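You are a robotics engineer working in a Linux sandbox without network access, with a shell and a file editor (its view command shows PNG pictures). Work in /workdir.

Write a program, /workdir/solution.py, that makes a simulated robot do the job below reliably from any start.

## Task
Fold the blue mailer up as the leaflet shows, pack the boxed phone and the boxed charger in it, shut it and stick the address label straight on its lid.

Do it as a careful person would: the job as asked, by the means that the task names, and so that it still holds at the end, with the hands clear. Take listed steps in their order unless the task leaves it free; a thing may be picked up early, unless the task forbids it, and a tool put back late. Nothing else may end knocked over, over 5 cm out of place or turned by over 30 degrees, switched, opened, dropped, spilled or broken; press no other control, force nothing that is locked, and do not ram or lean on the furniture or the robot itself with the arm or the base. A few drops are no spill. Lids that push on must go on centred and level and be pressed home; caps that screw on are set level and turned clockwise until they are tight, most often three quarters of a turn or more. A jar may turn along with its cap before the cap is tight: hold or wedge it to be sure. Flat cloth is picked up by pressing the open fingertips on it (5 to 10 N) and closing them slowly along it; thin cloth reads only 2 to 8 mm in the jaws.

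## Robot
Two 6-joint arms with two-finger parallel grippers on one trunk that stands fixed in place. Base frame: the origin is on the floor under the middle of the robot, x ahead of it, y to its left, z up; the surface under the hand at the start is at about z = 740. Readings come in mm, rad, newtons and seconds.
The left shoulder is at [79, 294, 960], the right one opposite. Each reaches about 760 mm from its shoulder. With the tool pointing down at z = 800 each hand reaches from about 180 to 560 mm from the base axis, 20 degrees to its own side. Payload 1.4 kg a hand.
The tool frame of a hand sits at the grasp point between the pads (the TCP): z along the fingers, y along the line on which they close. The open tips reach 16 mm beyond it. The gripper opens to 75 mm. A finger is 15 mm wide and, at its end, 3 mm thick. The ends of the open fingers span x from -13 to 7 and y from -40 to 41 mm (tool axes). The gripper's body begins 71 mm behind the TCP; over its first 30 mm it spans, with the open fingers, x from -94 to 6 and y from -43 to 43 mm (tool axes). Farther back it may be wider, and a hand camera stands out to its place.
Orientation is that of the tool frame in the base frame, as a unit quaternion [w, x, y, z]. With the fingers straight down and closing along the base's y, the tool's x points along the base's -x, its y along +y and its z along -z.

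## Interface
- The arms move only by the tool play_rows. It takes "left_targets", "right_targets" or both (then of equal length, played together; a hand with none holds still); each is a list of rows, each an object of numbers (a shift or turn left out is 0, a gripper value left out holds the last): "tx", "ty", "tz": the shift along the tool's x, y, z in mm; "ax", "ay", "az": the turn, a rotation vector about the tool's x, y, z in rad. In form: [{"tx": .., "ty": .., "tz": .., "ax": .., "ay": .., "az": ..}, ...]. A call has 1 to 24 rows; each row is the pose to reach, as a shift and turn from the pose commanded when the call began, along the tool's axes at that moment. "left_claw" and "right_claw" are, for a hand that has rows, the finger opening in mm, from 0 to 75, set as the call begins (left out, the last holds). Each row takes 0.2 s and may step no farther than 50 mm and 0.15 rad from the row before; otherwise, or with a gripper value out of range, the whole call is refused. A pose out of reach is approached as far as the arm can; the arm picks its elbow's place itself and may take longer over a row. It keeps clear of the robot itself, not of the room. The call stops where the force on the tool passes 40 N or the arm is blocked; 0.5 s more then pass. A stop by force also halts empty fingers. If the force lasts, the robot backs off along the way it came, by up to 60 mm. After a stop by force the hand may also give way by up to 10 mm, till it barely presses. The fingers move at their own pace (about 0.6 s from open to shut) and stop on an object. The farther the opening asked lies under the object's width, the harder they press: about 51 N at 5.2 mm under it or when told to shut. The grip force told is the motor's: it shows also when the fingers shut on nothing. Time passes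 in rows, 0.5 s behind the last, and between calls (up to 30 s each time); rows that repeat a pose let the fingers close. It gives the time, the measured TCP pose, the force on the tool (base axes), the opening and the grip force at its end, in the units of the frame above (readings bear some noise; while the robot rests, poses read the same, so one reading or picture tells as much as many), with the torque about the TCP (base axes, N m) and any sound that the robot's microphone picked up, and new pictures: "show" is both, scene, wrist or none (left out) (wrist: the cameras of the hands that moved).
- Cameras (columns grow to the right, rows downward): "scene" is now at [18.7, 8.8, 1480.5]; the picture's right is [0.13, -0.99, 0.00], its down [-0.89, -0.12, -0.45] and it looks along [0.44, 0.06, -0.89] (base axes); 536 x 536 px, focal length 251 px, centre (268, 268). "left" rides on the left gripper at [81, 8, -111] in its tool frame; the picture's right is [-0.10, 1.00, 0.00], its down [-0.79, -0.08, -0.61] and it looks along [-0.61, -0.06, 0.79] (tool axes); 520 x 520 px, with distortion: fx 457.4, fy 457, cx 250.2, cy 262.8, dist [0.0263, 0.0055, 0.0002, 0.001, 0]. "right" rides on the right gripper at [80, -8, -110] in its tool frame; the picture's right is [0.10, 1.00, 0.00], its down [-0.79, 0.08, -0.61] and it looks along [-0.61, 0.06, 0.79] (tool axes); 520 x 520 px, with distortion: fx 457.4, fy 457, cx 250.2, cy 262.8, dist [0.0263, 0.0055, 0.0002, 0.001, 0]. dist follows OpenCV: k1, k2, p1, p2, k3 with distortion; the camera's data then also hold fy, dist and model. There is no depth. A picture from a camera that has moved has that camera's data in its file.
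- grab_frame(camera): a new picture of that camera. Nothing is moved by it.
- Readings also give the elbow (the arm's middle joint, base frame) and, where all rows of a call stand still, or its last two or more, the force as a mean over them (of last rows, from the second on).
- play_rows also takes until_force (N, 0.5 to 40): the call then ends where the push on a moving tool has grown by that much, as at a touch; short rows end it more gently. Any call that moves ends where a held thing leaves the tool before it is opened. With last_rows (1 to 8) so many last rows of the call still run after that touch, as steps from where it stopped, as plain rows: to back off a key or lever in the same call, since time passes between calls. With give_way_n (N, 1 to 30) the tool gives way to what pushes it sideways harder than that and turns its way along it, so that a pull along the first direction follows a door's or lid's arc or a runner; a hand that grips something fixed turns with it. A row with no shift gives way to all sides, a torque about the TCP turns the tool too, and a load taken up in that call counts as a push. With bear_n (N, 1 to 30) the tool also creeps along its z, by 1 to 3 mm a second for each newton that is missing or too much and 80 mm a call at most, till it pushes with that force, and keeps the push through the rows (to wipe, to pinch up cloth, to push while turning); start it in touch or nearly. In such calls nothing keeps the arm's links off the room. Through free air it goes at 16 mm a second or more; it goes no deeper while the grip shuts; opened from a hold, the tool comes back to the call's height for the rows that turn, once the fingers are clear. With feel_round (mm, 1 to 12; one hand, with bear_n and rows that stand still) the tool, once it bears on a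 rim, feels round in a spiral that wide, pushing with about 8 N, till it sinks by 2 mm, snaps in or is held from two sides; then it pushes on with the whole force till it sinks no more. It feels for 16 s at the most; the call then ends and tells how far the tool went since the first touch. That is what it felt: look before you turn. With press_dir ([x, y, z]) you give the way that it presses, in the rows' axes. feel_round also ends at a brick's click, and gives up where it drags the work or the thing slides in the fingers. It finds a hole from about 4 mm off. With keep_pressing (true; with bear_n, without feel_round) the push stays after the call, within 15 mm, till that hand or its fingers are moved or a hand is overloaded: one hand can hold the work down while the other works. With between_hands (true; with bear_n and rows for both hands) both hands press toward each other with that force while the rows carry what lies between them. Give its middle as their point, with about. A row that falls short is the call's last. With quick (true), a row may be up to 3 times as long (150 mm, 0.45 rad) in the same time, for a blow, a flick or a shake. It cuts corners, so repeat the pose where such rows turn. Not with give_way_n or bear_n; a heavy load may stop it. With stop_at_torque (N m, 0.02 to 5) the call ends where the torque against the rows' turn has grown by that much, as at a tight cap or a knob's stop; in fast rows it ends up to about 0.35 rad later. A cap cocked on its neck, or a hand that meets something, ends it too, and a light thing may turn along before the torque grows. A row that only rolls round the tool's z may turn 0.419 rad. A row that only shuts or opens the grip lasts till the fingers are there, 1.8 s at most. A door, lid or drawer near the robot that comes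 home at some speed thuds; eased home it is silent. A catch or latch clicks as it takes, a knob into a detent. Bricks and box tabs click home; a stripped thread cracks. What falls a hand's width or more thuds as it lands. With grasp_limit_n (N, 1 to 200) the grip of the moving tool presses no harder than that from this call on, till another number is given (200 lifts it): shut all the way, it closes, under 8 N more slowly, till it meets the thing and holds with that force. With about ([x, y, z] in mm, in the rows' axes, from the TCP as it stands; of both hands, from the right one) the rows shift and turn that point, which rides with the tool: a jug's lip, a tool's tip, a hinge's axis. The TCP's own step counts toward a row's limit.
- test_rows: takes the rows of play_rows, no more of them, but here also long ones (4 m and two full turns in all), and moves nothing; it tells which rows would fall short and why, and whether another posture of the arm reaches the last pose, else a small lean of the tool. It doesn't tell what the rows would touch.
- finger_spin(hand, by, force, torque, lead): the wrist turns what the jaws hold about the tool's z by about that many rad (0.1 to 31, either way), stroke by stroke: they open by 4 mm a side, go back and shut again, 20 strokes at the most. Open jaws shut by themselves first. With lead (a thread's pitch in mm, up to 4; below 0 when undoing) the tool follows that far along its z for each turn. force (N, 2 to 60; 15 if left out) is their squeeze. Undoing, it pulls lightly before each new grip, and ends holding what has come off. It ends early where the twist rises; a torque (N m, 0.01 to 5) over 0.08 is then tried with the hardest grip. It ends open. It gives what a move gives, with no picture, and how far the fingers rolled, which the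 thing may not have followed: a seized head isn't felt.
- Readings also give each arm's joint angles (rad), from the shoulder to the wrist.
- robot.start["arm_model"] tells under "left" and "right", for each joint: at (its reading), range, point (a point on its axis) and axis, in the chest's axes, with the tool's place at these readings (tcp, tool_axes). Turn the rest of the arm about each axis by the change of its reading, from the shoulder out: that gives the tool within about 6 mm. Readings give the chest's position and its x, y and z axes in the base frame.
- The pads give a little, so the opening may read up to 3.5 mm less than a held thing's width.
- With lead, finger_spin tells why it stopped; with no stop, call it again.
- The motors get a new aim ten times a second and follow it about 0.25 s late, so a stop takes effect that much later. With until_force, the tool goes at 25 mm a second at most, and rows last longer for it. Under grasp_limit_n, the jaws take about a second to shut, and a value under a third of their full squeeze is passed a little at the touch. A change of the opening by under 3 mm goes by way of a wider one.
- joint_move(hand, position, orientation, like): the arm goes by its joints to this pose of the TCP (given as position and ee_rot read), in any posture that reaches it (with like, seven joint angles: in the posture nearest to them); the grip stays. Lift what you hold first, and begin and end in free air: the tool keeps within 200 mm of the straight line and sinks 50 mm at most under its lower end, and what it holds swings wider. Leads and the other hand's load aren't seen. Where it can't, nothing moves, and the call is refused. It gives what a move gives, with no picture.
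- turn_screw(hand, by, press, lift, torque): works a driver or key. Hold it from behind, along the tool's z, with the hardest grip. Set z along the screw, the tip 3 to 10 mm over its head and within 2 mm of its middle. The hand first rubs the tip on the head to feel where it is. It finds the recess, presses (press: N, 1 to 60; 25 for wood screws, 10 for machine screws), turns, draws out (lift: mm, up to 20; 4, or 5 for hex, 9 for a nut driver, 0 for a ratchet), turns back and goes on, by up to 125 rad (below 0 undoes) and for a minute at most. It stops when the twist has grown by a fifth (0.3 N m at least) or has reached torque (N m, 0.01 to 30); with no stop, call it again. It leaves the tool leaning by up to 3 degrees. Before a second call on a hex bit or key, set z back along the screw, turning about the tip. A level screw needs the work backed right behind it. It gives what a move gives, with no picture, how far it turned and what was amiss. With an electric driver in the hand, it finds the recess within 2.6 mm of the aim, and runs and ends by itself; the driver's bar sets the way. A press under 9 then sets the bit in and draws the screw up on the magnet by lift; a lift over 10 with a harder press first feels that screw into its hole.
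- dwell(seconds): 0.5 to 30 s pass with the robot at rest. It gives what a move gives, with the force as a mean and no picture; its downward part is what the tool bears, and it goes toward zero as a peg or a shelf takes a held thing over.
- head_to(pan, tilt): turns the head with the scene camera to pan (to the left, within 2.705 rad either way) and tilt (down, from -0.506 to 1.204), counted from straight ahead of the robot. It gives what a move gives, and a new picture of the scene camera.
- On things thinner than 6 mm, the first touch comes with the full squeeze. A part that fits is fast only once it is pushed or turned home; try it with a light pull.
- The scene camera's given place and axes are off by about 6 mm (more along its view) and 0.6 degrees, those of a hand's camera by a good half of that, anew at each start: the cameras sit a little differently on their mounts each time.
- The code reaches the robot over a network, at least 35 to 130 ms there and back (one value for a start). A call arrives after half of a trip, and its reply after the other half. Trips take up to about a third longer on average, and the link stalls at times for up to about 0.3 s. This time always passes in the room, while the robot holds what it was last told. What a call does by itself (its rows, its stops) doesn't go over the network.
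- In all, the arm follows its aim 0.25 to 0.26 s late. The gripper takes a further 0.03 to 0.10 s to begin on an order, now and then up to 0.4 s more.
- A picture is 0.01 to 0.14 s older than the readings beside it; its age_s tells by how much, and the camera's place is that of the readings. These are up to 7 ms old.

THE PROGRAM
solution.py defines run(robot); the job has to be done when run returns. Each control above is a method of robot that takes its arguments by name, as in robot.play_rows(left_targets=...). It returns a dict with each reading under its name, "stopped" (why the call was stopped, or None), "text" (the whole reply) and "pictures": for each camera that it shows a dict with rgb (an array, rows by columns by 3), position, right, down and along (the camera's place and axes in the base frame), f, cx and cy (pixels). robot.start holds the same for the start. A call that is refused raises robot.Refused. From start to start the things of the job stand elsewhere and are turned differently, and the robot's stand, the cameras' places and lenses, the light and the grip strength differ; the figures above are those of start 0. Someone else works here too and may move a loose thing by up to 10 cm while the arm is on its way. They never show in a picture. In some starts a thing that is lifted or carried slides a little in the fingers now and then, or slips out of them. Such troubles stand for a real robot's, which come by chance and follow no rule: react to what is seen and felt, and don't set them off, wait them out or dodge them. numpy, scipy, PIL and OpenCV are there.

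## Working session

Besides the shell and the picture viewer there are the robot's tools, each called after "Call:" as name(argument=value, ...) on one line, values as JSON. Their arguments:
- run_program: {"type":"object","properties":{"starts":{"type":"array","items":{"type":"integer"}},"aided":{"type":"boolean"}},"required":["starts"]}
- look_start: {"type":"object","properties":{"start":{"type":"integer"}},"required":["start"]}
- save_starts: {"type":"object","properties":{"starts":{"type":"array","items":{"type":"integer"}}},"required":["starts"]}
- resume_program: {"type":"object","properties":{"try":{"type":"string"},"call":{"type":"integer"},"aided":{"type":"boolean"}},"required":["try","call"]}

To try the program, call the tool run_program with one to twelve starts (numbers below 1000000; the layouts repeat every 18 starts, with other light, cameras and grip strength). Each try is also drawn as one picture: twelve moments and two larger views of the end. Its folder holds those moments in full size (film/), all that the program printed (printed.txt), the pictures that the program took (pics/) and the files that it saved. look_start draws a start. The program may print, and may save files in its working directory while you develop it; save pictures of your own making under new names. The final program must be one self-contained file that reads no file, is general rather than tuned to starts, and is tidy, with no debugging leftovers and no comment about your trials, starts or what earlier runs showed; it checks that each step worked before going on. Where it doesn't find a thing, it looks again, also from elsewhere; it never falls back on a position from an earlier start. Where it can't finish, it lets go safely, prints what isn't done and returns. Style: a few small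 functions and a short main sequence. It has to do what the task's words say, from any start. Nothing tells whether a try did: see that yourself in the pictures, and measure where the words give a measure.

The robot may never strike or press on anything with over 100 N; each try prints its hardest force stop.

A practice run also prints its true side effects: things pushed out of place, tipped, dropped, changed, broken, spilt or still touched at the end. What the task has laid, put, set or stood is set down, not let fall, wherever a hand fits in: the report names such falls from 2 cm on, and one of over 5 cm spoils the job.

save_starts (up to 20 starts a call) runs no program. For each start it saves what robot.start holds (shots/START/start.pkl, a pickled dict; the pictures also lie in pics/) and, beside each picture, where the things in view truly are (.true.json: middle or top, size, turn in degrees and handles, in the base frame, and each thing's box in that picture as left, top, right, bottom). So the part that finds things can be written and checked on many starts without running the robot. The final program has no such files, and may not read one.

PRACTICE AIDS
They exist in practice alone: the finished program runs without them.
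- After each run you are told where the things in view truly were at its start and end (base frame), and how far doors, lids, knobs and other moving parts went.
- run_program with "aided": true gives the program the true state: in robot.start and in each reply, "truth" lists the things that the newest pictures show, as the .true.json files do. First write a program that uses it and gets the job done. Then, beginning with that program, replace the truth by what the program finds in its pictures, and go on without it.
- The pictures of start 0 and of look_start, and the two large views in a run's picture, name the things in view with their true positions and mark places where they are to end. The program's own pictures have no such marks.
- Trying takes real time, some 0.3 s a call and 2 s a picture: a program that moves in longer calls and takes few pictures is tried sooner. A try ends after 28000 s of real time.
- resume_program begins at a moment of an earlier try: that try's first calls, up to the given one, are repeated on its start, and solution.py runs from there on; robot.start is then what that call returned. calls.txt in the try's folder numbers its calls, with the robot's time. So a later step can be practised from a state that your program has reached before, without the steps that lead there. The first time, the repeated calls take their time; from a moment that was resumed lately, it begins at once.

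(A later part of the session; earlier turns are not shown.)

```bash
cd /workdir && cat src/p3_see.py src/p6_main.py
```

```text
# ---------------------------------------------------------------- pictures

def camera_frame(picture):
    axes = np.transpose([picture['right'], picture['down'], picture['along']])
    return frame(Rotation.from_matrix(axes).as_matrix(), picture['position'])


def project(picture, points):
    """The pixels of points that are given in the camera's frame."""
    flat = points[..., :2] / np.maximum(points[..., 2:], 1)
    r2 = np.minimum((flat ** 2).sum(-1, keepdims=True), 4)
    k1, k2, p1, p2, k3 = picture.get('dist', np.zeros(5))
    bent = flat * (1 + r2 * (k1 + r2 * (k2 + r2 * k3)) + 2 * flat @ [[p2], [p1]]) + r2 * [p2, p1]
    return bent * [picture['f'], picture.get('fy', picture['f'])] + [picture['cx'], picture['cy']]


def sample(image, pixels):
    return cv2.remap(image, pixels.astype(np.float32), None, cv2.INTER_LINEAR)


def hues(rgb):
    """How blue and how green each pixel is, whatever its brightness."""
    red, green, blue = np.moveaxis(np.log(rgb + 3), -1, 0)
    return blue - red, green - (blue + red) / 2


def table_tint(picture):
    """The hues that the table has in this camera."""
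    grid = np.stack(np.meshgrid(np.arange(150, 700, 8), np.arange(-450, 450, 8), TABLE), -1)[:, :, 0]
    blue, green = hues(sample(picture['rgb'].astype(np.float32), project(picture, apply(inv(camera_frame(picture)), grid))))
    tan = (np.abs(blue + .6) < .25) & (np.abs(green - .07) < .12)
    return (np.median(blue[tan]), np.median(green[tan])) if tan.sum() > 50 else (-.58, .07)


def outline_points():
    """Points round every panel: the panel, the point, its outward normal, and the panel whose crease it lies on (or 0)."""
    rows = []
    for k, (name, (*_, outline)) in enumerate(PANELS.items()):
        for a, b in zip(outline, np.roll(outline, -1, 0)):
            length = np.linalg.norm(b - a)
            crease = sum(j for j, (other, (parent, point, way, _)) in enumerate(PANELS.items())
                         if name in (other, parent) and np.abs((np.array([a, b]) - point[:2]) @ way[:2]).max() < .1)
            count = round(length / 6)
            rows += [(k, np.r_[a + (b - a) * (i + .5) / count, 0], np.r_[a[1] - b[1], b[0] - a[0], 0] / length, crease)
                     for i in range(count)]
    return map(np.array, zip(*rows))


EDGE_PANEL, EDGE_POINT, EDGE_NORMAL, EDGE_CREASE = outline_points()


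def panel_frames(angles):
    return np.array(list(folded(angles).values()))


def carried(frames, points):
    return np.einsum('nij,nj->ni', frames[:, :3, :3], points) + frames[:, :3, 3]


def visible_edges(frames, angles, eye):
    """Which outline points an eye sees, and all those points on the face that is turned to it."""
    back = np.linalg.inv(frames)
    eyes = back[:, :3, :3] @ eye + back[:, :3, 3]
    flat = EDGE_POINT + 3 * Z * (eyes[EDGE_PANEL, 2:] > 1.5)
    sight = eyes[EDGE_PANEL] - flat
    bent = np.r_[90, [angles[name] for name in list(PANELS)[1:]]][EDGE_CREASE] > 25
    seen = np.flatnonzero(bent & (np.abs(sight[:, 2]) > .2 * np.linalg.norm(sight, axis=1)))
    local = back[:, :3, :3] @ carried(frames[EDGE_PANEL[seen]], flat[seen]).T + back[:, :3, 3:]
    t = (1.5 - local[:, 2:]) / (eyes[:, 2:, None] - local[:, 2:] + 1e-9)
    hit = (local + t * (eyes[:, :, None] - local))[:, :2]
    covered = (t > .008) & (t < 1) & (hit > BOUNDS[:, 0, :2, None] - 1) & (hit < BOUNDS[:, 1, :2, None] + 1)
    return seen[~covered.all(1).any(0)], flat


class View:
    """A new picture, sorted by colour, with what it takes to tell where its camera truly was."""

    def __init__(self, cell, name):
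        self.name, self.picture = name, cell.robot.grab_frame(camera=name)['pictures'][name]
        self.given, start = camera_frame(self.picture), cell.robot.start
        if name in SIDE:
            self.mount = inv(read_tool(start, name)) @ camera_frame(start['pictures'][name])
            self.q, self.way = ik(name, self.given @ inv(self.mount)), cell.arms[name].way
        self.camera = self.placed(cell.arms[name].error if name in SIDE else cell.scene_error)
        self.sort(*table_tint(start['pictures'][name]))

    def placed(self, error):
        if self.name in SIDE:
            return true_tool(self.name, self.q, self.way, error) @ twist(error[-6:]) @ self.mount
        return self.given @ twist(error)

    def sort(self, table_blue, table_green):
        rgb = cv2.GaussianBlur(self.picture['rgb'].astype(np.float32), (0, 0), .7)
        blue, green = hues(rgb)
        blue, green, light = blue - table_blue, green - table_green, rgb.mean(-1)
        self.table = np.float32((np.abs(blue) < .2) & (np.abs(green) < .1))
        self.card, self.green, self.orange = np.float32([blue > .85, (green > .11) & (blue < .9), blue < -.4])
        grey = (blue > .25) & (blue < .85) & (green < .11)
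        self.white = np.float32(grey & (light > np.percentile(light[self.table > 0], 60) if self.table.any() else 0))
        dark = cv2.morphologyEx(np.float32(grey) - self.white, cv2.MORPH_OPEN, np.ones((4, 4)))
        self.arm = cv2.dilate(dark, np.ones((5, 5)))
        excess = rgb[..., 2] - rgb[..., 0] * np.exp(table_blue + .55)
        self.blue = np.float32(np.maximum(excess, excess / 5))

    def plan(self, image, T, count, grain):
        """An image laid out on the x-y plane of frame T, count points either way from its origin."""
        grid = np.stack([*np.mgrid[-count:count + 1, -count:count + 1][::-1] * grain, np.zeros((2 * count + 1,) * 2)], -1)
        return sample(image, project(self.picture, apply(inv(self.camera) @ T, grid)))

    def match(self, image, solids, guess, reach, turns, grain):
        """The pose near guess at which some convex solids best cover what is positive in an image, and how well (up to 1)."""
        eye, rim = apply(inv(guess), self.camera[:3, 3]), int(np.ceil(8 / grain))
        shadows = [[(eye + (points - eye) * eye[2] / (eye[2] - points[:, 2:]))[:, :2] / grain
                    for points in (solid @ turn(Z, yaw).T for solid in solids)] for yaw in turns]
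        half, steps = int(max(np.abs(np.vstack(shadow)).max() for shadow in shadows)) + rim + 1, int(reach / grain)
        plan, best = self.plan(image, guess, half + steps, grain), []
        for yaw, shadow in zip(turns, shadows):
            shape = np.zeros((2 * half + 1,) * 2, np.float32)
            for points in shadow:
                cv2.fillConvexPoly(shape, cv2.convexHull(np.int32((points + half) * 16)), 1, shift=4)
            shape = 2 * shape - cv2.dilate(shape, np.ones((2 * rim + 1,) * 2))
            _, score, _, spot = cv2.minMaxLoc(cv2.matchTemplate(plan, shape / np.abs(shape).sum(), cv2.TM_CCORR))
            best.append((guess @ frame(turn(Z, yaw), [*(np.array(spot) - steps) * grain, 0]), score))
        return max(best, key=lambda option: option[1])

    def edges(self, T, angles, reach):
        """Seek the card's edges within reach pixels of where they are with the mailer at T, in the camera's frame."""
        frames = panel_frames(angles)
        seen, flat = visible_edges(frames, angles, inv(T)[:3, 3])
        spot, outward, onward = (project(self.picture, carried((T @ frames)[EDGE_PANEL[seen]], flat[seen] + step))
                                 for step in (NIL, EDGE_NORMAL[seen], np.cross(EDGE_NORMAL[seen], Z)))
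        across = (onward - spot)[:, ::-1] * [1, -1]
        across *= np.sign((across * (outward - spot)).sum(1, keepdims=True)) / (np.linalg.norm(across, axis=1, keepdims=True) + 1e-9)
        keep = np.flatnonzero(((spot > 4) & (spot < len(self.blue) - 5)).all(1))
        if not len(keep):
            return Edges(self, seen[keep], flat, spot[keep], across[keep], 0)
        offsets = np.arange(-reach - 2, reach + 3)
        line = spot[keep, None] + across[keep, None] * offsets[:, None]
        blue, card, arm = (sample(image, line) for image in (self.blue, self.card, self.arm))
        drop = blue[:, :-2] - blue[:, 2:]
        strength = np.maximum(drop, -drop / 2)[:, 1:-1] / (np.maximum(blue[:, :-4], blue[:, 4:]).clip(0) + 10)
        strength *= (card[:, :-4] > .5) & (arm[:, 2:-2] < .5) & (np.abs(drop[:, 1:-1]) >= np.abs([drop[:, :-2], drop[:, 2:]]).max(0))
        rows, peak = np.arange(len(keep)), (strength * (1 - np.abs(offsets[2:-2]) / (2 * reach + 1))).argmax(1)
        before, top, after = (drop[rows, peak + k] for k in range(3))
        offset = peak - reach + np.clip((after - before) / (2 * (2 * top - before - after) + 1e-9), -.5, .5)
        found = strength[rows, peak] > .15
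        support = np.minimum(strength[rows, peak] / .4, 1).sum() - .45 * (arm[:, reach + 2] < .5).sum()
        pixels = spot[keep] + across[keep] * offset[:, None]
        return Edges(self, seen[keep][found], flat, pixels[found], across[keep][found], support)


class Edges:
    """Outline points of the mailer, and the lines in one view on which they were found."""

    def __init__(self, view, seen, flat, pixels, across, support):
        self.view, self.panels, self.points = view, EDGE_PANEL[seen], flat[seen]
        self.pixels, self.across, self.support = pixels, across, support

    def misses(self, frames):
        """By how many pixels the points miss their lines, with the panels at these frames before the camera."""
        return ((project(self.view.picture, carried(frames[self.panels], self.points)) - self.pixels) * self.across).sum(1)


def improve(misses, x, spread, weight, scale):
    """One robust Gauss-Newton step on x, which is expected to lie within spread of zero."""
    miss, step = misses(x), np.zeros(len(x))
    slopes = np.array([(misses(x + nudge) - miss) / .01 for nudge in np.diag(.01 * spread)])
    for _ in range(6):
        weighted = slopes * weight / (1 + ((miss + step @ slopes) / scale) ** 2)
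        step = -np.linalg.solve(weighted @ slopes.T + np.eye(len(x)), weighted @ miss + x / spread)
    return x + step * spread


# ---------------------------------------------------------------- finding things

CAMERA_SPREAD = np.array([1, 1, 1, .002, .002, .002])


def panel_solids(angles):
    return [apply(T, np.c_[outline, np.full(len(outline), 2)]) for T, (*_, outline) in zip(folded(angles).values(), PANELS.values())]


def match_mailer(view, angles, guess, reach, turns):
    return view.match(view.card - view.table, panel_solids(angles), guess, reach, turns, 4)


def match_thing(view, thing, guess, reach, turns, grain):
    image = {'phone': view.green + view.white / 2 - view.table - view.card,
             'charger': view.white + view.orange - view.green - view.table - view.card,
             'label': 2 * cv2.morphologyEx(view.white, cv2.MORPH_CLOSE, np.ones((3, 3))) - 1}[thing.name]
    corners = np.array([[x, y, z] for x in (-.5, .5) for y in (-.5, .5) for z in (0, 1)]) * thing.size
    return view.match(image, [corners], guess, reach, turns, grain)


def find_thing(view, thing, guess, reach, turned):
    """The pose of a good or the label within reach of a guess, and how well it fits."""
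    pose, _ = match_thing(view, thing, guess, reach, range(-turned, turned + 1, 10), 4)
    pose, _ = match_thing(view, thing, pose, 12, range(-12, 13, 3), 2)
    return match_thing(view, thing, pose, 4, range(-3, 4), 1 if view.name == 'scene' else .5)


def find_closely(cell, thing, hand):
    """Find a thing anew with a hand's camera; returns how far it lies from where it was thought to be."""
    pose, score = find_thing(View(cell, hand), thing, thing.pose, 130, 40)
    if score < .4:
        raise Trouble(f'the {thing.name} is not where it was')
    moved, thing.pose = gap(pose, thing.pose) @ [1, 60], pose
    return moved


def find_room(cell, view):
    """Measure the table's corner, its front edge and the foot of the leaflet that stands across the corner."""
    middle = on_table(*cell.mailer.pose[:2, 3])
    plan = view.plan(view.table + view.card, middle, 130, 5) > .5
    plan = cv2.morphologyEx(cv2.morphologyEx(np.uint8(plan), cv2.MORPH_CLOSE, np.ones((3, 3))), cv2.MORPH_OPEN, np.ones((7, 7)))
    parts = cv2.connectedComponents(plan)[1]
    y, x = (np.array(np.nonzero(parts == parts[130, 130])) - 130) * 5 + middle[1::-1, 3:]
    left, right = np.percentile(x + y, 99.8), np.percentile(x - y, 99.8)
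    cell.corner, cell.front = ((left + right) / 2, (left - right) / 2), np.percentile(x, 1)
    cell.leaflet = np.median([x[np.abs(y - cell.corner[1] - side) < 10].max() for side in range(-100, 101, 20)])


def track(cell, views, doubt=()):
    """The mailer's pose and angles that fit the views best; the angles in doubt are sought over their whole range."""
    def state(x):
        pose = start @ frame(turn(Z, x[2]), [*x[:2], 0])
        cameras = [inv(view.camera @ twist(nudge)) @ pose for view, nudge in zip(views, x[len(own):].reshape(-1, 6))]
        return pose, {name: angle + change for (name, angle), change in zip(angles.items(), x[3:])}, cameras

    def misses(x):
        _, now, cameras = state(x)
        frames = panel_frames(now)
        return np.concatenate([found.misses(T @ frames) for found, T in zip(edges, cameras)])

    def support(name, angle):
        return sum(view.edges(inv(view.camera) @ start, {**angles, name: angle}, 2 if view.name == 'scene' else 5).support for view in views)

    angles = dict(cell.angles)
    start = match_mailer(views[0], angles, cell.mailer.pose, 120, range(-40, 41, 4))[0]
    for name in doubt:
        angles[name] = max(range(-15, 125, 5), key=lambda angle: support(name, angle))
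    own = [10, 10, 3] + [10 if name in doubt else 3 for name in angles]
    spread = np.r_[own, np.tile(CAMERA_SPREAD, len(views))]
    x = 0 * spread
    for reach in (4, 3, 2, 2):
        _, now, cameras = state(x)
        edges = [view.edges(T, now, reach if view.name == 'scene' else 3 * reach - 2) for view, T in zip(views, cameras)]
        x = improve(misses, x, spread, .3, reach / 2)
    return state(x)[:2]


def stand_by(cell, hand):
    """Take a hand to where its camera sees the mailer from the side, out of the other hand's way."""
    s, target = SIDE[hand], cell.mailer.pose[:3, 3] + [15, 0, 45]
    poses = [aim_camera(hand, target, tilt(yaw * s, 0, lean * s), 420) for yaw, lean in ((-65, 22), (-85, 22), (-45, 22), (-65, 10), (-25, 10))]
    space = Space(cell, hand, 75)
    T = max(poses, key=lambda T: min(space.ease([T]), 10))
    if gap(T, cell.arms[hand].goal)[0] > 15 or cell.arms[hand].width < 70:
        travel(cell, hand, T, 75)


def look(cell, doubt=()):
    """Find the mailer and its angles anew, with the head's camera and those of the free hands."""
    free = [hand for hand in SIDE if not cell.held or hand != cell.held[0]]
    for hand in sorted(free, key=lambda hand: cell.arms[hand].goal[2, 3]):
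        stand_by(cell, hand)
    cell.mailer.pose, cell.angles = track(cell, [View(cell, name) for name in ['scene', *free]], doubt)


def approach(hand, T, jaws):
    """Go to a pose near a thing, and make sure that nobody has moved the thing meanwhile."""
    cell, before = hand.cell, hand.thing.pose
    hand.travel(T, jaws)
    if hand.thing is cell.mailer and not cell.held:
        pose = track(cell, [View(cell, 'scene'), View(cell, hand.name)])[0]
        if gap(pose, before) @ [1, 100] > 10:
            cell.mailer.pose = pose
            raise Trouble('the mailer has moved')


# ---------------------------------------------------------------- calibration

def calibration_poses(cell, hand, count=10):
    """Poses of a hand over the working place, as unlike as can be, from which its camera sees much of the flat blank."""
    start, s, chance = cell.robot.start, SIDE[hand], np.random.default_rng(0)
    mount, space = inv(read_tool(start, hand)) @ camera_frame(start['pictures'][hand]), Space(cell, hand, 75)
    outline, good = apply(cell.mailer.pose, EDGE_POINT[EDGE_CREASE == 0]), []
    for yaw, to_x, to_y, x, y, z in chance.uniform([-100, -30, -15, -100, -100, 70], [100, 20, 45, 100, 200, 190], (700, 6)):
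        T = at(apply(cell.place, [x, y * s, z]), tilt(yaw * s, to_x, to_y * s))
        u, v = project(start['pictures'][hand], apply(inv(T @ mount), outline)).T
        shown = ((np.abs(u - 260) < np.where(v < 190, 240, 90)) & (v > 20) & (v < 390)).sum()
        if shown > 50 and margin(hand, T) > .15 and space.room(ik(hand, T)).min() > 20:
            good.append((shown, T))
    poses = [T for _, T in sorted(good, key=lambda option: -option[0])[:max(40, len(good) // 2)]]
    joints, chosen = np.array([ik(hand, T) for T in poses]) * [2, 2, 2, 1.5, 1.5, 1], [0]
    while len(chosen) < count:
        chosen.append(cdist(joints, joints[chosen]).min(1).argmax())
    return sorted((poses[k] for k in chosen), key=lambda T: ik(hand, T)[5])


def settle_view(view, T, reaches):
    """Move one view's camera until the flat blank's outline fits; returns the edges and their median miss."""
    flat, x = dict.fromkeys(PANELS, 0), np.zeros(6)
    frames = panel_frames(flat)
    for reach in reaches:
        edges = view.edges(twist(x) @ T, flat, reach)
        x = improve(lambda x: edges.misses(twist(x) @ T @ frames), x, 20 * CAMERA_SPREAD, .2, max(1, reach / 4))
    return edges, np.median(np.abs(np.r_[edges.misses(twist(x) @ T @ frames), 9]))


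def calibrate(cell, views):
    """Fit the arms' errors, the head camera's and the blank's pose to views of the flat blank."""
    def state(x):
        errors = dict(zip(('left', 'right', 'scene', 'blank'), np.split(x, np.cumsum([len(ERROR_SPREAD)] * 2 + [6]))))
        errors.update({hand: errors[hand] + ERROR_MEAN for hand in SIDE})
        return errors, start @ frame(turn(Z, x[-1]), [*x[-3:-1], 0])

    def misses(x):
        errors, pose = state(x)
        return np.concatenate([found.misses(inv(found.view.placed(errors[found.view.name])) @ pose @ frames) for found in edges])

    start, frames = cell.mailer.pose, panel_frames({})
    spread = np.r_[ERROR_SPREAD, ERROR_SPREAD, 4, 4, 6, .008, .008, .008, 10, 10, 2] + 1e-9
    x = 0 * spread
    fits = [settle_view(view, inv(view.camera) @ match_mailer(view, {}, start, 60, range(-9, 10, 3))[0],
                        (3, 2, 2) if view.name == 'scene' else (20, 12, 8, 5, 3)) for view in views]
    for scales in ((30, 6, 2), (1.5, 1)):
        edges = [found for found, miss in fits if miss < .6 and len(found.pixels) > 30]
        weight = np.concatenate([np.full(len(found.pixels), (30 if found.view.name == 'scene' else 8) / len(found.pixels)) for found in edges])
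        for scale in scales:
            x = improve(misses, x, spread, weight, scale)
        errors, pose = state(x)
        fits = [settle_view(view, inv(view.placed(errors[view.name])) @ pose, (2, 2) if view.name == 'scene' else (6, 3, 3)) for view in views]
    cell.mailer.pose, cell.scene_error = pose, errors['scene']
    for hand, arm in cell.arms.items():
        arm.error = errors[hand]
        arm.goal = true_tool(hand, arm.goal_q, arm.way, arm.error)
    return np.median(np.abs(misses(x))), len(edges)


# ---------------------------------------------------------------- the job

def fold_away(cell):
    """Tuck both arms out of the head camera's sight."""
    for hand, arm in cell.arms.items():
        folded_arm = [-.35, 1.85, 1.4, 1.57, 0]
        cell.swing(hand, fk(hand, [arm.q[0] / 2, *folded_arm]))
        cell.swing(hand, fk(hand, [-1.2, *folded_arm]))


def survey(cell):
    """Find the blank, the room round it, the goods and the label, and choose the place to work at."""
    fold_away(cell)
    view = View(cell, 'scene')
    pose = match_mailer(view, {}, on_table(400, 60), 300, range(-60, 61, 4))[0]
    cell.mailer.pose, score = match_mailer(view, {}, pose, 20, range(-4, 5))
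    if score < .5:
        raise Trouble('the mailer is not to be found')
    find_room(cell, view)
    find_loose(cell, view)
    cell.place = working_place(cell)
    return view


def find_loose(cell, view):
    for good in cell.goods:
        good.pose, score = find_thing(view, good, on_table(cell.front + 220, cell.corner[1] - 330), 280, 90)
    cell.label.pose, score = find_thing(view, cell.label, shift(on_table(cell.front + 170, cell.corner[1] + 370), z=FEEDER_TOP), 160, 50)
    cell.feeder = cell.label.pose


def working_place(cell):
    """Where the blank lies square to the robot, within reach of both hands, and clear of the feeder and the leaflet."""
    x = max(cell.front + 125, min(cell.leaflet - 310, 385))
    feeder = apply(cell.feeder, [[-21, -60, 0], [103, -60, 0]])[:, 1].min()
    return on_table(x, min(np.clip(cell.mailer.pose[1, 3], 20, 90), feeder - 265))


def learn_arms(cell, scene):
    """Show both hands' cameras the flat blank from many sides, to learn how far the arms' readings are off."""
    views = [scene]
    for hand in SIDE:
        for T in calibration_poses(cell, hand):
            travel(cell, hand, T, 75)
            views.append(View(cell, hand))
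        stand_by(cell, hand)
    calibrate(cell, views)
    scene.camera = scene.placed(cell.scene_error)
    find_loose(cell, scene)


def line_up(cell, slack):
    """Slide the mailer to the working place unless it lies within slack of it."""
    for _ in range(3):
        if gap(cell.mailer.pose, cell.place) @ [1, 200] < slack:
            return
        release(cell)
        make_room(cell)
        top = 3 + sum(good.size[2] for good in cell.goods if inside(cell, good))
        slide(cell, cell.mailer, cell.place, top, 60 if top == 3 else 36, 9)
        look(cell)


def let_go(cell):
    """Open the fingers and take both hands off the work."""
    cell.held = None
    for hand, arm in cell.arms.items():
        arm.load = arm.load[:0]
        if arm.sure and arm.goal[2, 3] < TABLE + 215:
            cell.move(hand, [(arm.pose, np.zeros(6))], jaws=min(arm.width + 18, 75), hold=1)


def fold(cell, what, action, *arguments, **aims):
    pass


def step(cell, what, action, aims, tries=4):
    """Repeat an action until the panels it folds are seen to stand at least at their least angles."""
    def done():
        return all(cell.angles[name] >= least for name, (least, _) in aims.items())

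    for _ in range(tries):
        if done():
            return
        try:
            line_up(cell, 40)
            action()
            cell.angles.update({name: expected for name, (_, expected) in aims.items()})
        except Trouble:
            let_go(cell)
        look(cell, aims)
    if not done():
        raise Trouble(what)


def job(cell):
    """The steps of the job: what each is, its action, and the least and the expected angles of the panels it folds."""
    yield 'start the front wall', lambda: pry_front(cell), {'front': (13, 20)}
    yield 'raise the back wall', lambda: raise_back(cell), {'back': (25, 39), 'front': (-90, 10)}
    yield 'lift the front wall', lambda: pry_front(cell), {'front': (17, 22)}
    yield 'fold the front wall', lambda: fold_front(cell), {'front': (76, 84)}
    yield 'fold the back wall', lambda: fold_back(cell), {'back': (78, 85)}
    for s in (1, -1):
        yield f'fold the {HAND[s]} back ear', lambda: fold_back_ear(cell, s), {'back': (-90, 68), ('back ear', s): (70, 85)}
        yield f'fold the {HAND[s]} front ear', lambda: fold_front_ear(cell, s), {('front ear', s): (70, 91)}
        yield 'right the back wall', lambda: right_back_wall(cell, s), {'back': (80, 85)}
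    for s in (-1, 1):
        yield f'start the {HAND[s]} wall', lambda: start_side(cell, s), {('outer', s): (3, 7), ('top', s): (-90, 11)}
        yield f'fold the {HAND[s]} wall', lambda: fold_side(cell, s), {('outer', s): (82, 90), ('top', s): (-90, 88), ('inner', s): (-90, 91)}
    for good in cell.goods:
        yield f'pack the {good.name}', lambda: pack(cell, good), None
    for s in (1, -1):
        yield f'fold the {HAND[s]} wing', lambda: fold_wing(cell, s), {('wing', s): (82, 95)}
    yield 'fold the tuck flap', lambda: fold_tuck(cell), {'tuck': (38, 48)}
    yield 'shut the lid', lambda: shut_lid(cell), {'lid': (84, 91), 'tuck': (-90, 88)}
    yield 'stick the label on', lambda: stick_label(cell), None
```

```bash
cd /workdir && cat src/p4_fold.py src/p5_pack.py
```

```text
# ---------------------------------------------------------------- holding and sliding

# Where one hand pins the mailer while the other works on its left: point, turn of the hand, jaws, wrench.
HOLDS = {'far wall': ([0, -205, 3], tilt(90, 0, -30), 70, [0, 0, -22, 0, 264, 0]),
         'base': ([-12, -40, 4], tilt(0, -20, -10), 0, [0, 0, -20]),
         'goods': ([-8, -18, 42], tilt(0, -35, -7), 0, [0, 0, -20]),
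         'wall': ([-4, -87.5, 66], tilt(0, -5, -33), 0, [0, 0, -24])}


def hold(cell, side, spot):
    """Pin the mailer with the hand of the other side, and return the hand of this side for the work."""
    if cell.held != (HAND[-side], spot):
        release(cell)
        point, R, jaws, push = HOLDS[spot]
        holder = Hand(cell, HAND[-side], side)
        approach(holder, shift(at(point, R), z=25), jaws)
        holder.press(at(point, R), push, jaws)
        cell.held = holder.name, spot
    return Hand(cell, HAND[side], side)


def release(cell):
    if cell.held:
        hand, cell.held = cell.held[0], None
        Hand(cell, hand).lift()
        stand_by(cell, hand)


def two_tips(R, gape, first, second):
    """The wrench when the fingertip on the tool's +y side and the other one exert these forces."""
    return np.r_[np.add(first, second), np.cross(R[:, 1] * gape / 2, np.subtract(first, second))]


def slide(cell, thing, target, top, gape, press):
    """Drag a thing over the table to the pose target, with two fingertips on its top."""
    best = []
    for name in SIDE:
        space = Space(cell, name, gape, without=thing)
        for lean in (0, -15, 15, -30):
            for yaw in (0, 90, -90, 45, -45, 135, -135, 180):
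                T = at([0, 0, top + abs(lean) / 10], turn(Z, yaw) @ tilt(0, lean))
                ends = [shift(pose @ T, z=z) for pose in (thing.pose, target) for z in (25, 60)]
                best.append((min(space.ease(ends), 12) - abs(lean) / 10, name, T))
    _, name, T = max(best, key=lambda option: option[0])
    hand, D = Hand(cell, name, thing=thing), inv(thing.pose) @ target
    approach(hand, shift(T, z=25), gape)
    hand.press(T, -press * Z, gape)
    push = press * (.4 * D[:3, 3] / (np.linalg.norm(D[:3, 3]) + 3) - Z)
    hand.go((blend(T, D @ T, .1), push), (D @ T, push), step=10)
    hand.go((shift(D @ T, *(apply(D @ T, 16 * Z) - hand.tip())[:2]), push), step=4)
    hand.lift()
    thing.pose = target


# ---------------------------------------------------------------- front and back wall

def round_crease(crease, way, angle, along, off=0.):
    """The point so far along a panel that stands at this angle, and so far off its outer face."""
    c, s = np.cos(np.radians(angle)), np.sin(np.radians(angle))
    return crease + along * (c * way + s * Z) + off * (s * way - c * Z)


def bear_down(hand, way):
    """Press an overfolded wall on, so that it springs back no farther than upright."""
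    for ahead, down in ((3.5, 8), (5.5, 14), (6, 18.5)):
        hand.go((at(hand.tip(), hand.goal[:3, :3]), [way * ahead, 0, -down]), step=7)


def pry_front(cell):
    """One fingertip pins the base behind the crease while the other levers the front wall up by its edge."""
    def lever(point, lean, gape, pin=0, lift=0):
        R = tilt(-90, lean)
        return at(point, R, gape / 2), two_tips(R, 63, -(pin + lift) * Z, lift * turn(Y, lean) @ Z)

    def pivot():
        return np.r_[hand.tip(hand.arm.width / 2)[:2], 3]

    hand = Hand(cell, 'left')
    edge = np.array([-51.6 - 63 * np.cos(np.radians(cell.angles['front'])), 45, 3])
    T, push = lever(edge + 70.5 * X, -3.5, 75, 17, -6)
    approach(hand, shift(T, z=25), 75)
    hand.press(T, push, 75, within=2)
    hand.go(lever(edge + 59 * X, -3.5, 59, 17, -6), jaws=43, grip=20, hold=7)
    hand.go(lever(pivot(), 1, hand.arm.width, 15, 1), lever(pivot(), 14, hand.arm.width, 13, 8), step=4)
    point, gape = pivot(), hand.arm.width
    lean = 36 if gape > 49 else 14
    hand.go(lever(point, lean, gape, 11, 6.4), step=6)
    hand.go(lever(point + 2 * Z, lean, gape))
    hand.go(lever(point + 8 * Z, lean, 70), lever(point + 70 * Z, 20, 70), jaws=70, step=12)


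# By the back wall's angle: the fingertip along it, to the left and off it; the hand's tilt; the push across, along and to the right.
BACK_SWEEP = ((12, 178, 54, 20, 0, -20, 45, .1, 0, .2), (28, 178, 46, 20, 0, -18, 58, .8, 0, .7),
              (45, 178, 44, 15, 0, -8, 58, 1, 0, .5), (65, 178, 46, 10, 0, 0, 52, 1, 0, .2),
              (88, 170, 45, 7, 10, 5, 42, 1, .5, 0), (105, 145, 30, 6, 55, 14, 28, 1, 1, 0),
              (120, 90, 20, 5, 70, 18, 20, 1, 1.5, 0), (135, 58, 20, 5, 70, 12, 15, 1, 1.5, 0))


def behind_lid(angle, effort=1.):
    along, y, off, yaw, to_x, to_y, across, inward, right = lookup(angle, BACK_SWEEP)
    return (at(round_crease([51.6, y, 1.5], X, angle, along, off), tilt(yaw, to_x, to_y)),
            effort * (round_crease(NIL, X, angle, -inward, -400 / along * across) - right * Y))


def raise_back(cell):
    """Press on the started front wall, which rocks the lid off the table; reach under it and swing it up."""
    def rocker(x, lean, jaw, front, rear):
        R = turn(Y, lean) @ tilt(90, 0, -15)
        return at([x, 0, 3], R, jaw), two_tips(R, 74, -front * Z, -rear * Z)

    release(cell)
    holder, hand = Hand(cell, 'right'), Hand(cell, 'left')
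    T, push = rocker(-99, -14, 37.5, 7, 0)
    approach(holder, shift(T, z=25), 75)
    holder.go(shift(T, z=25), settle=1)
    holder.go(T, (T, push), step=5)
    hand.travel(at(round_crease([51.6, 105, 1.5], X, 12, 180, 28), tilt(0, -25, 30)), 0)
    hand.go(hand.goal, settle=1)
    hand.go(behind_lid(12, 0), step=12)
    holder.go(rocker(-99, -4, 37.5, 7, 2), rocker(-25, 6, -37.5, 0, 22), step=3)
    hand.go(*map(behind_lid, (28, 45, 65, 88)), step=12, hold=1)
    hand.go(behind_lid(65, .4), behind_lid(45, 0), behind_lid(35, 0), step=15)
    cell.angles['back'] = 39
    holder.lift()
    point, R, jaws, push = HOLDS['far wall']
    holder.press(at(point, R), push, jaws)
    cell.held = 'right', 'far wall'


def fold_front(cell):
    """Take the started front wall between the closing fingers, turn it in over the base and press it down."""
    def corner(point, lean, jaw=0):
        R = turn(Y, lean) @ tilt(-90, 0, 30)
        return at(point - 6 * R[:, 0], R, jaw)

    def fork(angle):
        lean = -3 * (90 - angle) / (90 - start)
        slant = np.radians(angle - lean)
        point = round_crease(crease, -X, angle, 63, 1.5) - depth * turn(Y, lean) @ Z
        return corner(point, lean, -min(gape - 8, (depth * np.cos(slant) + 3) / np.sin(slant)) / 2), [0, 0, -5, 0, 200, 0]

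    hand, crease, start = hold(cell, 1, 'far wall'), np.array([-51.6, 10, 1.5]), np.clip(cell.angles['front'], 15, 80)
    edge = round_crease(crease, -X, start, 63, 1.5)
    inner = round_crease(crease, -X, start, max(10, 63 - 22 / np.sin(np.radians(start))), -1.5)
    gape = inner[0] - edge[0] + 8
    depth = edge[2] - inner[2] - 2 + .05 * gape
    hand.press(corner(inner, -3, gape / 2), -5 * Z, gape)
    hand.go((fork(start)[0], -6 * Z), jaws=0, grip=25, hold=5)
    for angles in ((35, 45), (60, 75, 90)):
        hand.go(*[fork(max(angle, start)) for angle in angles], step=5.5)
    hand.go(*[(corner(round_crease(crease, -X, 90 + lean, 63 - depth), lean), [0, 0, -6, 0, 200, 0]) for lean in (10, 20, 36)],
            jaws=0, grip=50, step=8)
    hand.go((at(hand.tip(), corner(NIL, 28)[:3, :3], -12), [4, 0, -4.5]), jaws=25, step=6, hold=2)
    hand.go((at(hand.tip(-12), corner(NIL, 5)[:3, :3], -12), [4, 0, -6]), step=8)
    bear_down(hand, 1)
    hand.go(*[shift(hand.pose, x, 0, z) for x, z in ((0, 0), (-14, 14), (-38, 24), (-62, 28), (-58, 70))], step=12)


def fold_back(cell):
    """Swing the lid over the base and press the back wall down."""
    hand, start = hold(cell, 1, 'far wall'), min(cell.angles['back'], 85)
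    hand.travel(shift(behind_lid(start - 6)[0], y=62), 0)
    hand.go(behind_lid(start - 6, 0), step=15)
    hand.go(*[behind_lid(angle) for angle in (45, 65, 88, 105, 115) if angle > start], step=12)
    hand.go(behind_lid(120, .7), (behind_lid(135)[0], [-1.5, 0, -2.5]), step=7)
    bear_down(hand, -1)
    hand.go(hand.pose)
    hand.go(*[behind_lid(angle, 0) for angle in (135, 120, 105, 88)], shift(behind_lid(88)[0], 25), step=20)


# ---------------------------------------------------------------- ears and side walls

# By the ear's angle: how far back and how high the fingertip goes, the hand's tilt, and the push.
BACK_EAR = ((-32, 4, 15, 10, 12, 44, 0), (-15, 4, 15, 10, 12, 44, 0), (10, 0, 15, 10, 12, 44, 1.5), (45, 0, 17, 5, 5, 46, 1.5),
            (60, 0, 18, 8, -2, 45, 1.5), (90, 1, 20, 15, -15, 44, 1.5), (110, 2, 22, 28, -21, 43, 1.5),
            (125, 5, 22, 38, -25, 42, 1.5), (145, 8, 22, 36, -29, 43, 1.5), (160, 11, 22, 35, -31, 44, 1.5))


def fold_back_ear(cell, side):
    """Sweep the ear round with one fingertip, nearly onto its wall."""
    hand, path = hold(cell, side, 'base'), []
    for angle, back, z, yaw, to_x, to_y, push in BACK_EAR:
        R = turn(Z, angle)
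        path.append((at([52.5 + back, 90, z] + R @ [7, 32, 0], tilt(yaw, to_x, to_y)), -push * R[:, 0]))
    hand.travel(shift(path[0][0], 0, 35, 12), 0)
    hand.go(path[0], step=12, settle=1)
    hand.go(*path[1:6], step=8)
    hand.go(*path[6:], step=6)
    hand.go(*[shift(hand.goal, *offset) for offset in (NIL, (-25, -3, 8), (-45, 20, 40))], step=20)


def fold_front_ear(cell, side):
    """Sweep the ear round with the outer finger, then squeeze it flat against its wall."""
    hand = hold(cell, side, 'base')
    path = [(at([x, y, 23], tilt(-90, 0, to_y), 31), [push_x, push_y, 0]) for x, y, to_y, push_x, push_y in (
        (-82, 124, 25, 0, 0), (-60, 126, 25, 1, 0), (-38, 122, 25, 1.5, -.5), (-25, 112, 28, 1, -1.2), (-21, 97, 32, 0, -1.5),
        (-22, 80, 32, 0, -1.2), (-23, 64, 32, 0, -.5))]
    hand.travel(shift(path[0][0], 0, 25, 65), 62)
    hand.go(path[0], step=15, settle=1)
    hand.go(*path[1:5], step=8)
    hand.go(*path[5:], step=6)
    squeeze(hand, at([-50, 64, 23], tilt(-90, 0, 32)), 14, 25)
    hand.go(shift(hand.goal, z=60), step=20)


def squeeze(hand, T, back, grip):
    """Shut the jaws on a flap and its wall, and let the flap spring back toward x by back."""
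    hand.go(T, jaws=0, grip=grip, step=4, hold=9)
    hand.go(shift(T, back), jaws=44, hold=2)


def right_back_wall(cell, side):
    """Folding its ears pushes the back wall out; bring it upright by the lid's wing."""
    hand = hold(cell, side, 'base')
    T = at([56, 122, 118], tilt(0, 0, 15))
    hand.travel(shift(T, 40 + 2 * (85 - cell.angles['back']), 2), 0)
    hand.go((T, -1.5 * X), step=12)
    hand.go(shift(T, 16, 2), shift(T, 16, 40), step=20)


def chain_end(angle, under, x, to_x, to_y, inward, up):
    """A fingertip against the far edge of a side wall's three panels, when these stand at this angle."""
    return (at(round_crease([x, 93.2, 1.5], Y, angle, 129.5) + [0, 3.5, -under], tilt(0, to_x, to_y)),
            round_crease(NIL, Y, angle, -inward, -up))


def start_side(cell, side):
    """Lift the side's far edge off the table by the finger's friction, until its creases have given."""
    def edge(angle, inward, up):
        return chain_end(angle, 1.5, -20, 0, 5, inward, up)

    hand, T = hold(cell, side, 'base'), at([-20, 235, 0], tilt(0, 0, 5))
    hand.travel(shift(T, z=30), 0)
    hand.go(shift(T, z=6), step=12, settle=1)
    hand.go((shift(T, z=-1), -1.5 * Z), (edge(0, 0, 0)[0], [0, -2, -2]), (edge(0, 0, 0)[0], [0, -6, -2]), step=3)
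    hand.go(edge(3, 6, .8), edge(10, 6, 1.2), edge(20, 6, 1.2), step=5)
    hand.go(edge(32, 5, 1.2), edge(44, 5, 1.2), step=8)
    hand.go(edge(32, 2, .5), edge(22, 1, .3), edge(12, 0, 0), shift(edge(12, 0, 0)[0], y=16), step=12)


def astride_wall(y, z, to_y=0, jaw=0):
    return at([-16, y, z], tilt(0, -25, to_y), jaw)


def fold_side(cell, side):
    """Swing the outer wall upright, and roll the inner wall over it and down with the inner finger."""
    hand, path = hold(cell, side, 'base'), []
    for angle in (7, 15, 25, 35, 45, 55, 65, 75, 85, 92):
        under, to_x, inward, up = lookup(angle, ((7, 13, -8, 4, .8), (45, 13, -25, 2.5, 1.2), (65, 15, -25, 1, 1.2), (92, 26, -25, 0, 1.2)))
        path.append(chain_end(angle, under, -16, to_x, 10, inward, up))
    hand.travel(shift(path[0][0], 0, 14, 25), 0)
    hand.go(shift(path[0][0], y=10), step=12, settle=1)
    hand.go((path[0][0], path[0][1] * [1, 1, 0]), step=3)
    hand.go(*path[:5], step=10)
    hand.go(*path[5:], step=12)
    roll = [(astride_wall(y, z, to_y, -30), [0, push_y, push_z]) for y, z, to_y, push_y, push_z in (
        (70, 100, 15, -1.5, -.7), (58, 88, 15, -1.5, -1.5), (51, 70, 15, -1, -2.3), (50, 50, 10, 0, -2.3), (52, 32, 5, .5, -2))]
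    hand.go(roll[0], jaws=60, step=8, hold=2)
    hand.go(*roll[1:3], step=8)
    hand.go(*roll[3:], step=8)
    hand.go(astride_wall(84, 30), jaws=24, step=4, hold=1)
    seat_wall(hand)


def seat_wall(hand):
    """Pinch the doubled wall and drag its inner half down until the tab clicks into the base."""
    cell, T = hand.cell, astride_wall(90, 30)
    cell.heard = ''
    hand.go(T, jaws=7.5, step=4, hold=3)
    for _ in range(3):
        if 'click' in cell.heard:
            break
        hand.go(T, jaws=14, hold=2)
        hand.go(T, jaws=0, grip=18, hold=6)
        drag = -min(1.2 * hand.arm.grip + 2, 25) * Z
        hand.go((T, drag), (shift(T, z=-6), drag), step=3, hold=2)
        hand.go(hand.pose)
    hand.go(hand.pose, jaws=22, hold=1)
    hand.go(shift(T, -20, 0, 48), step=25)
    if 'click' in cell.heard:
        hand.press(at([-8, 90, 68], tilt(0, -22, 0)), -22 * Z, 0)
        hand.lift()


# ---------------------------------------------------------------- the lid

def fold_wing(cell, side):
    """Sweep the wing round with the rear finger, then squeeze it flat against the lid."""
    def sweep(angle):
        x, along, push = lookup(angle, ((-30, 62, 38, 0), (0, 54, 38, 1.2), (20, 45, 38, 2.2), (60, 45, 37, 2.2),
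                                        (100, 49, 36, 2.2), (140, 50, 34, 1.8)))
        swung = turn(Z, angle)
        return at([x, 82.5, 108] + swung @ [5, along, 0], R, -31), -push * swung[:, 0]

    hand, R = hold(cell, side, 'goods'), tilt(-90, 0, 50)
    hand.travel(shift(sweep(-28)[0], 0, 60, 25), 62)
    hand.go(sweep(-28)[0], step=15, settle=1)
    for angles in ((0, 15, 30), (45, 60), (80, 100), (120, 140)):
        hand.go(*map(sweep, angles), step=7)
    squeeze(hand, at([51, 58, 108], R), -14, 30)
    hand.go(hand.goal @ frame(p=-75 * Z), step=15)


def fold_tuck(cell):
    """Pinch the flap at the top of the upright lid and roll it forward."""
    def pinch(tuck, back, lid, push):
        T = folded({'back': back, 'lid': lid, 'tuck': tuck})['tuck'] @ at([249, -35, 1.5], R)
        return T, [push, 0, 0, 0, -150 * (push > 0), 0]

    hold(cell, -1, 'wall')
    hand, fingers = Hand(cell, 'right'), np.array([-1, 1, 0]) / np.sqrt(2)
    R, start = np.c_[np.cross(Z, fingers), Z, fingers], np.clip(cell.angles['tuck'], 0, 45)
    T = pinch(start, 87, 0, 0)[0]
    hand.travel(shift(T, 0, -60, 35), 50)
    hand.go(T, step=15, settle=1)
    hand.go(T, jaws=0, grip=45, hold=4)
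    hand.go(pinch(max(start, 20), 85, -2, .7), pinch(50, 83, -6, 1.5), step=8)
    hand.go(pinch(75, 83, -9, 2), pinch(98, 83, -12, 2), step=8)
    hand.go(pinch(75, 86, -3, 0), pinch(55, 90, 0, 0), step=10)
    hand.go(hand.goal, jaws=40, hold=2)
    hand.go(hand.goal @ frame(p=-50 * Z), step=15)


def shut_lid(cell):
    """Swing the lid down from behind, curl its flap in with the front finger, and steer the flap into the box."""
    def panels(lid, tuck=0):
        return folded({'back': 91, 'lid': lid - 1, 'tuck': tuck})

    def on_lid(lid, lean, gape, to_y=-27):
        return at(apply(panels(lid)['lid'], [198, 38, -1.5]), tilt(90, -lean, to_y), -gape / 2)

    def on_both(lid, tuck, along):
        span = apply(panels(lid)['lid'], [198, 38, -1.5]) - apply(panels(lid, tuck)['tuck'], [215 + along, 38, -.5])
        return on_lid(lid, np.degrees(np.arctan2(span[2], span[0])), np.linalg.norm(span)), np.linalg.norm(span)

    def shove(lid, force):
        return force * panels(lid)['lid'][:3, 2]

    hold(cell, -1, 'wall')
    hand, start = Hand(cell, 'right'), np.clip(cell.angles['lid'] + cell.angles['back'] - 90, 0, 50)
    hand.travel(on_lid(start - 24, 10, 0, -30), 0)
    hand.go(hand.goal, settle=1)
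    hand.go(*[(on_lid(lid, lean, 0), shove(lid, force)) for lid, lean, force in ((0, 8, 1), (15, 5, 2.5), (30, 0, 2.8), (40, -8, 2.5))
              if lid >= min(start, 40)], step=10)
    push = hand.follow(on_lid(40, -10, 28), shove(40, 1.5), tries=1, jaws=28)
    push = hand.follow(on_lid(40, -10, 54), push, jaws=54)
    for tuck, along in ((58, 42), (70, 41), (82, 40), (94, 39), (106, 38), (116, 36)):
        T, gape = on_both(42, tuck, along)
        push = hand.follow(T, push + .8 * panels(42, tuck)['tuck'][:3, 2], jaws=gape)
    for lid in (50, 58, 66):
        push = hand.follow(on_both(lid, 116, 36)[0], push)
    hand.go((on_lid(68, 30, 48), shove(68, 2.5) + 2 * X), jaws=48, step=8)
    hand.go((on_lid(70, 5, 60), shove(70, 3)), jaws=60, step=8)
    hand.go((on_lid(80, 0, 60), shove(80, 4)), (on_lid(90, -3, 60, -35), shove(90, 6)), step=6)
    hand.go((hand.goal, shove(90, 12)), step=4, hold=2)
    hand.lift(40)


# ---------------------------------------------------------------- the goods

def footprint(good):
    """Balls that fill a boxed good, in its own frame."""
    length, width, height = good.size
    return np.array([[x, y, height / 2, 16] for x in np.linspace(13 - length / 2, length / 2 - 13, 5) for y in (13 - width / 2, width / 2 - 13)])


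def grasps(good):
    return [at([0, 0, 4 + abs(lean) / 10], turn(Z, yaw) @ tilt(0, lean)) for lean in (0, 10, -10, 20, -20) for yaw in (0, 180)]


def packed_pose(cell, good, T):
    """Where the good is to lie in the box when it is held by grasp T: the charger goes on top of the phone."""
    below = sum(other.size[2] for other in cell.goods[:cell.goods.index(good)])
    return cell.mailer.pose @ frame(turn(Z, -90 * np.sign(T[0, 0])), [-3, 0, 3 + below])


def best_grasp(cell, good, pose):
    """The ease and the tool frame of the best grasp of a good that lies at pose."""
    space = Space(cell, 'right', 75, without=good)
    space.other = space.other + 1000 * np.r_[Y, 0]
    return max(((min(space.ease([shift(pose @ T, z=z) for z in (20, 90)]), 10) - k / 4, T) for k, T in enumerate(grasps(good))),
               key=lambda option: option[0])


def free_spot(cell, good):
    """The nearest pose at which a good is out of the way of the work and easy to pick up; None if it lies so already."""
    def clear(blocks, pose):
        return clearance(blocks, np.c_[apply(pose, balls[:, :3]), balls[:, 3]]).min()

    balls, about = footprint(good), stack(cell.blocks(without=good)[3:])
    work = stack([block(blend(cell.mailer.pose, cell.place, t) @ T, *bounds, 45)
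                  for t in (0, .5, 1) for T, bounds in zip(folded(cell.angles).values(), BOUNDS)])
    here = min(clear(about, good.pose), 0) - 2
    steps = sorted(((x, y) for x in range(-300, 301, 30) for y in range(-300, 61, 30)), key=lambda step: np.hypot(*step))
    for x, y in steps:
        pose, spare = shift(good.pose, x, y), 10 * bool(x or y)
        if (clear(work, pose) > spare and pose[0, 3] > cell.front + 50 + spare and clear(about, pose) > 2 * spare - 5
                and all(clear(about, blend(good.pose, pose, t)) > here for t in np.arange(.1, 1, .1))
                and best_grasp(cell, good, pose)[0] > spare / 2):
            return pose if spare else None
    return None


def make_room(cell):
    """Slide the goods to where they are out of the way, the outermost first."""
    for good in sorted(cell.goods, key=lambda good: good.pose[1, 3]):
        spot = None if inside(cell, good) else free_spot(cell, good)
        if spot is not None:
            slide(cell, good, spot, good.size[2], 28, 7)
            for hand in SIDE:
                stand_by(cell, hand)


def inside(cell, good):
    x, y, _ = apply(inv(cell.mailer.pose), good.pose[:3, 3])
    return abs(x) < 40 and abs(y) < 60 and cell.angles['front'] > 60


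def pack(cell, good):
    """Pick a good up by its sides and set it down in the box."""
    release(cell)
    make_room(cell)
    hand = Hand(cell, 'right', thing=good)
    for _ in range(3):
        T = best_grasp(cell, good, good.pose)[1]
        hand.travel(aim_camera('right', 10 * Z, T[:3, :3], 240), 75)
        if find_closely(cell, good, 'right') < 15:
            break
    hand.travel(shift(T, z=30), 75)
    hand.go(T, step=10, settle=1)
    hand.go(T, jaws=0, grip=28, hold=5)
    if abs(hand.arm.width - good.size[1]) > 5:
        raise Trouble(f'the {good.name} is not in the fingers')
    weight, balls = good.size[0] / 60 * Z, footprint(good)
    hand.go((shift(T, z=25), weight), step=12)
    hand.arm.load = np.c_[apply(inv(T), balls[:, :3]), balls[:, 3]]
    good.pose = packed_pose(cell, good, T)
    hand.travel(shift(T, z=815 - good.pose[2, 3]), force=weight, without=good)
    hand.go((shift(T, z=10), weight), step=15, settle=1)
    hand.go((shift(T, z=-1), -2 * Z), step=3)
    hand.arm.load = balls[:0]
    hand.go(T, jaws=good.size[1] + 9, hold=3)
    hand.go(shift(T, z=820 - good.pose[2, 3]), step=25)


# ---------------------------------------------------------------- the label

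LABEL_SPOT, FREE = -21, 64      # how far left of the lid's middle the label goes; how much of it hangs from the fingers


def at_label(x, z, gape, yaw, lean):
    """The tool frame, in the label's frame, with the lower fingertip x beyond the label's near edge and z above it."""
    return at([x - LABEL[0] / 2, 0, z], tilt(yaw, -lean), np.sign(yaw) * gape / 2)


def over_lid(x, z, yaw, lean, gape=0):
    """The tool frame, in the mailer's frame, with the far fingertip x beyond the lid's middle and z above the lid."""
    return at([x, LABEL_SPOT, LID_TOP + z], tilt(yaw, -lean), -np.sign(yaw) * gape / 2)


def label_plan(cell):
    """The hand's yaw and lean for the label, and the nearest pose of the box at which the hand can lay it so."""
    space, options = Space(cell, 'left', 26, without=cell.label), []
    space.other = space.other - 1000 * np.r_[Y, 0]
    for yaw, lean in ((yaw, lean) for lean in (45, 38, 30) for yaw in (-90, 90)):
        pick = space.ease([cell.label.pose @ at_label(x, z, 26, yaw, lean) for x, z in ((-25, 40), (-12, -12), (45, 75))])
        for y, turned in ((y, turned) for y in range(0, 181, 30) for turned in (0, -10, -20, -30)):
            pose = shift(cell.mailer.pose, y=y) @ frame(turn(Z, turned))
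            lay = min(100 * margin('left', pose @ over_lid(*spot, yaw, angle)) - 4
                      for *spot, angle in ((-4, 80, lean), (-24, 5, lean), (-24, 5, -6), (0, 0, 0)))
            room = (np.linalg.norm((pose - cell.feeder)[:2, 3]) - 250) / 3
            cost = (45 - lean) / 4 + y / 60 + abs(turned) / 8 + 2 * bool(y or turned)
            options.append((min(pick, lay, room, 10) - cost, yaw, lean, pose))
    return max(options, key=lambda option: option[0])[1:]


def take_label(cell, yaw, lean):
    """Pinch the label by its overhang and peel it off the feeder."""
    def edge(x, z, gape=0):
        return at_label(x, z, gape, yaw, lean)

    hand = Hand(cell, 'left', thing=cell.label)
    for _ in range(3):
        hand.travel(aim_camera('left', -10 * X, tilt(yaw, -lean / 2), 210), 75)
        if find_closely(cell, cell.label, 'left') < 15:
            break
    hand.travel(edge(-25, 40, 26), 26)
    hand.go(edge(-12, -4, 26), step=15, settle=1)
    hand.go(edge(-5, -12, 26), edge(7, -12, 26), step=5, settle=1)
    hand.go(edge(7, -7, 26), edge(10.5, 3, 26), step=4, settle=1)
    for gape in (14, 6, 0):
        hand.go(edge(10.5, 3, gape), jaws=gape, hold=3 * (gape == 0))
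    hand.go(edge(14, 15), edge(24, 35), edge(34, 55), edge(45, 75), edge(40, 100), step=6)


def lay_label(cell, yaw, lean):
    """Touch the label's far end to the lid, lay the rest down behind it, and draw the fingers off it."""
    hand, slope = Hand(cell, 'left'), np.radians(92 - lean)
    x, z, end = LABEL[0] / 2 - FREE * np.cos(slope), FREE * np.sin(slope), LABEL[0] / 2 - FREE
    hand.arm.load = np.array([[side, 0, 16 + along, 14] for side in (-18, 18) for along in (10, 32, 54)], float)
    approach(hand, over_lid(x, z + 35, yaw, lean), None)
    hand.arm.load = hand.arm.load[:0]
    hand.go(over_lid(x, z + 8, yaw, lean), step=10, settle=1)
    hand.go(over_lid(x, z, yaw, lean), over_lid(end + 12.2, z - 10, yaw, lean), step=3)
    hand.go(over_lid(end + 7, 25, yaw, lean), over_lid(end + 4.5, 14, yaw, lean), step=3)
    hand.go(over_lid(end + 5, 14, yaw, 20), over_lid(end + 7, 14, yaw, -4), step=8)
    hand.go(over_lid(end + 7, 14, yaw, -6, 8), jaws=8)
    for gape in (18, 30, 42):
        hand.go((over_lid(end + 9, 0, yaw, -6, gape), [0, 0, -8, 0, 4 * gape, 0]), jaws=gape)
    hand.lift(25)


def stick_label(cell):
    release(cell)
    yaw, lean, pose = label_plan(cell)
    if gap(pose, cell.mailer.pose) @ [1, 100] > 5:
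        slide(cell, cell.mailer, pose, LID_TOP, 60, 9)
        look(cell)
    take_label(cell, yaw, lean)
    lay_label(cell, yaw, lean)
    smooth_label(cell, yaw)


def smooth_label(cell, yaw):
    """Press on the label's middle and open the jaws along it, track by track."""
    hand = Hand(cell, 'left')
    for y in (7, -7, 22, -22):
        T = shift(over_lid(0, 0, yaw, 0), y=y)
        hand.press(T, -11 * Z, 0)
        hand.go((T, -11 * Z), jaws=72, hold=3)
        hand.lift(25)
```

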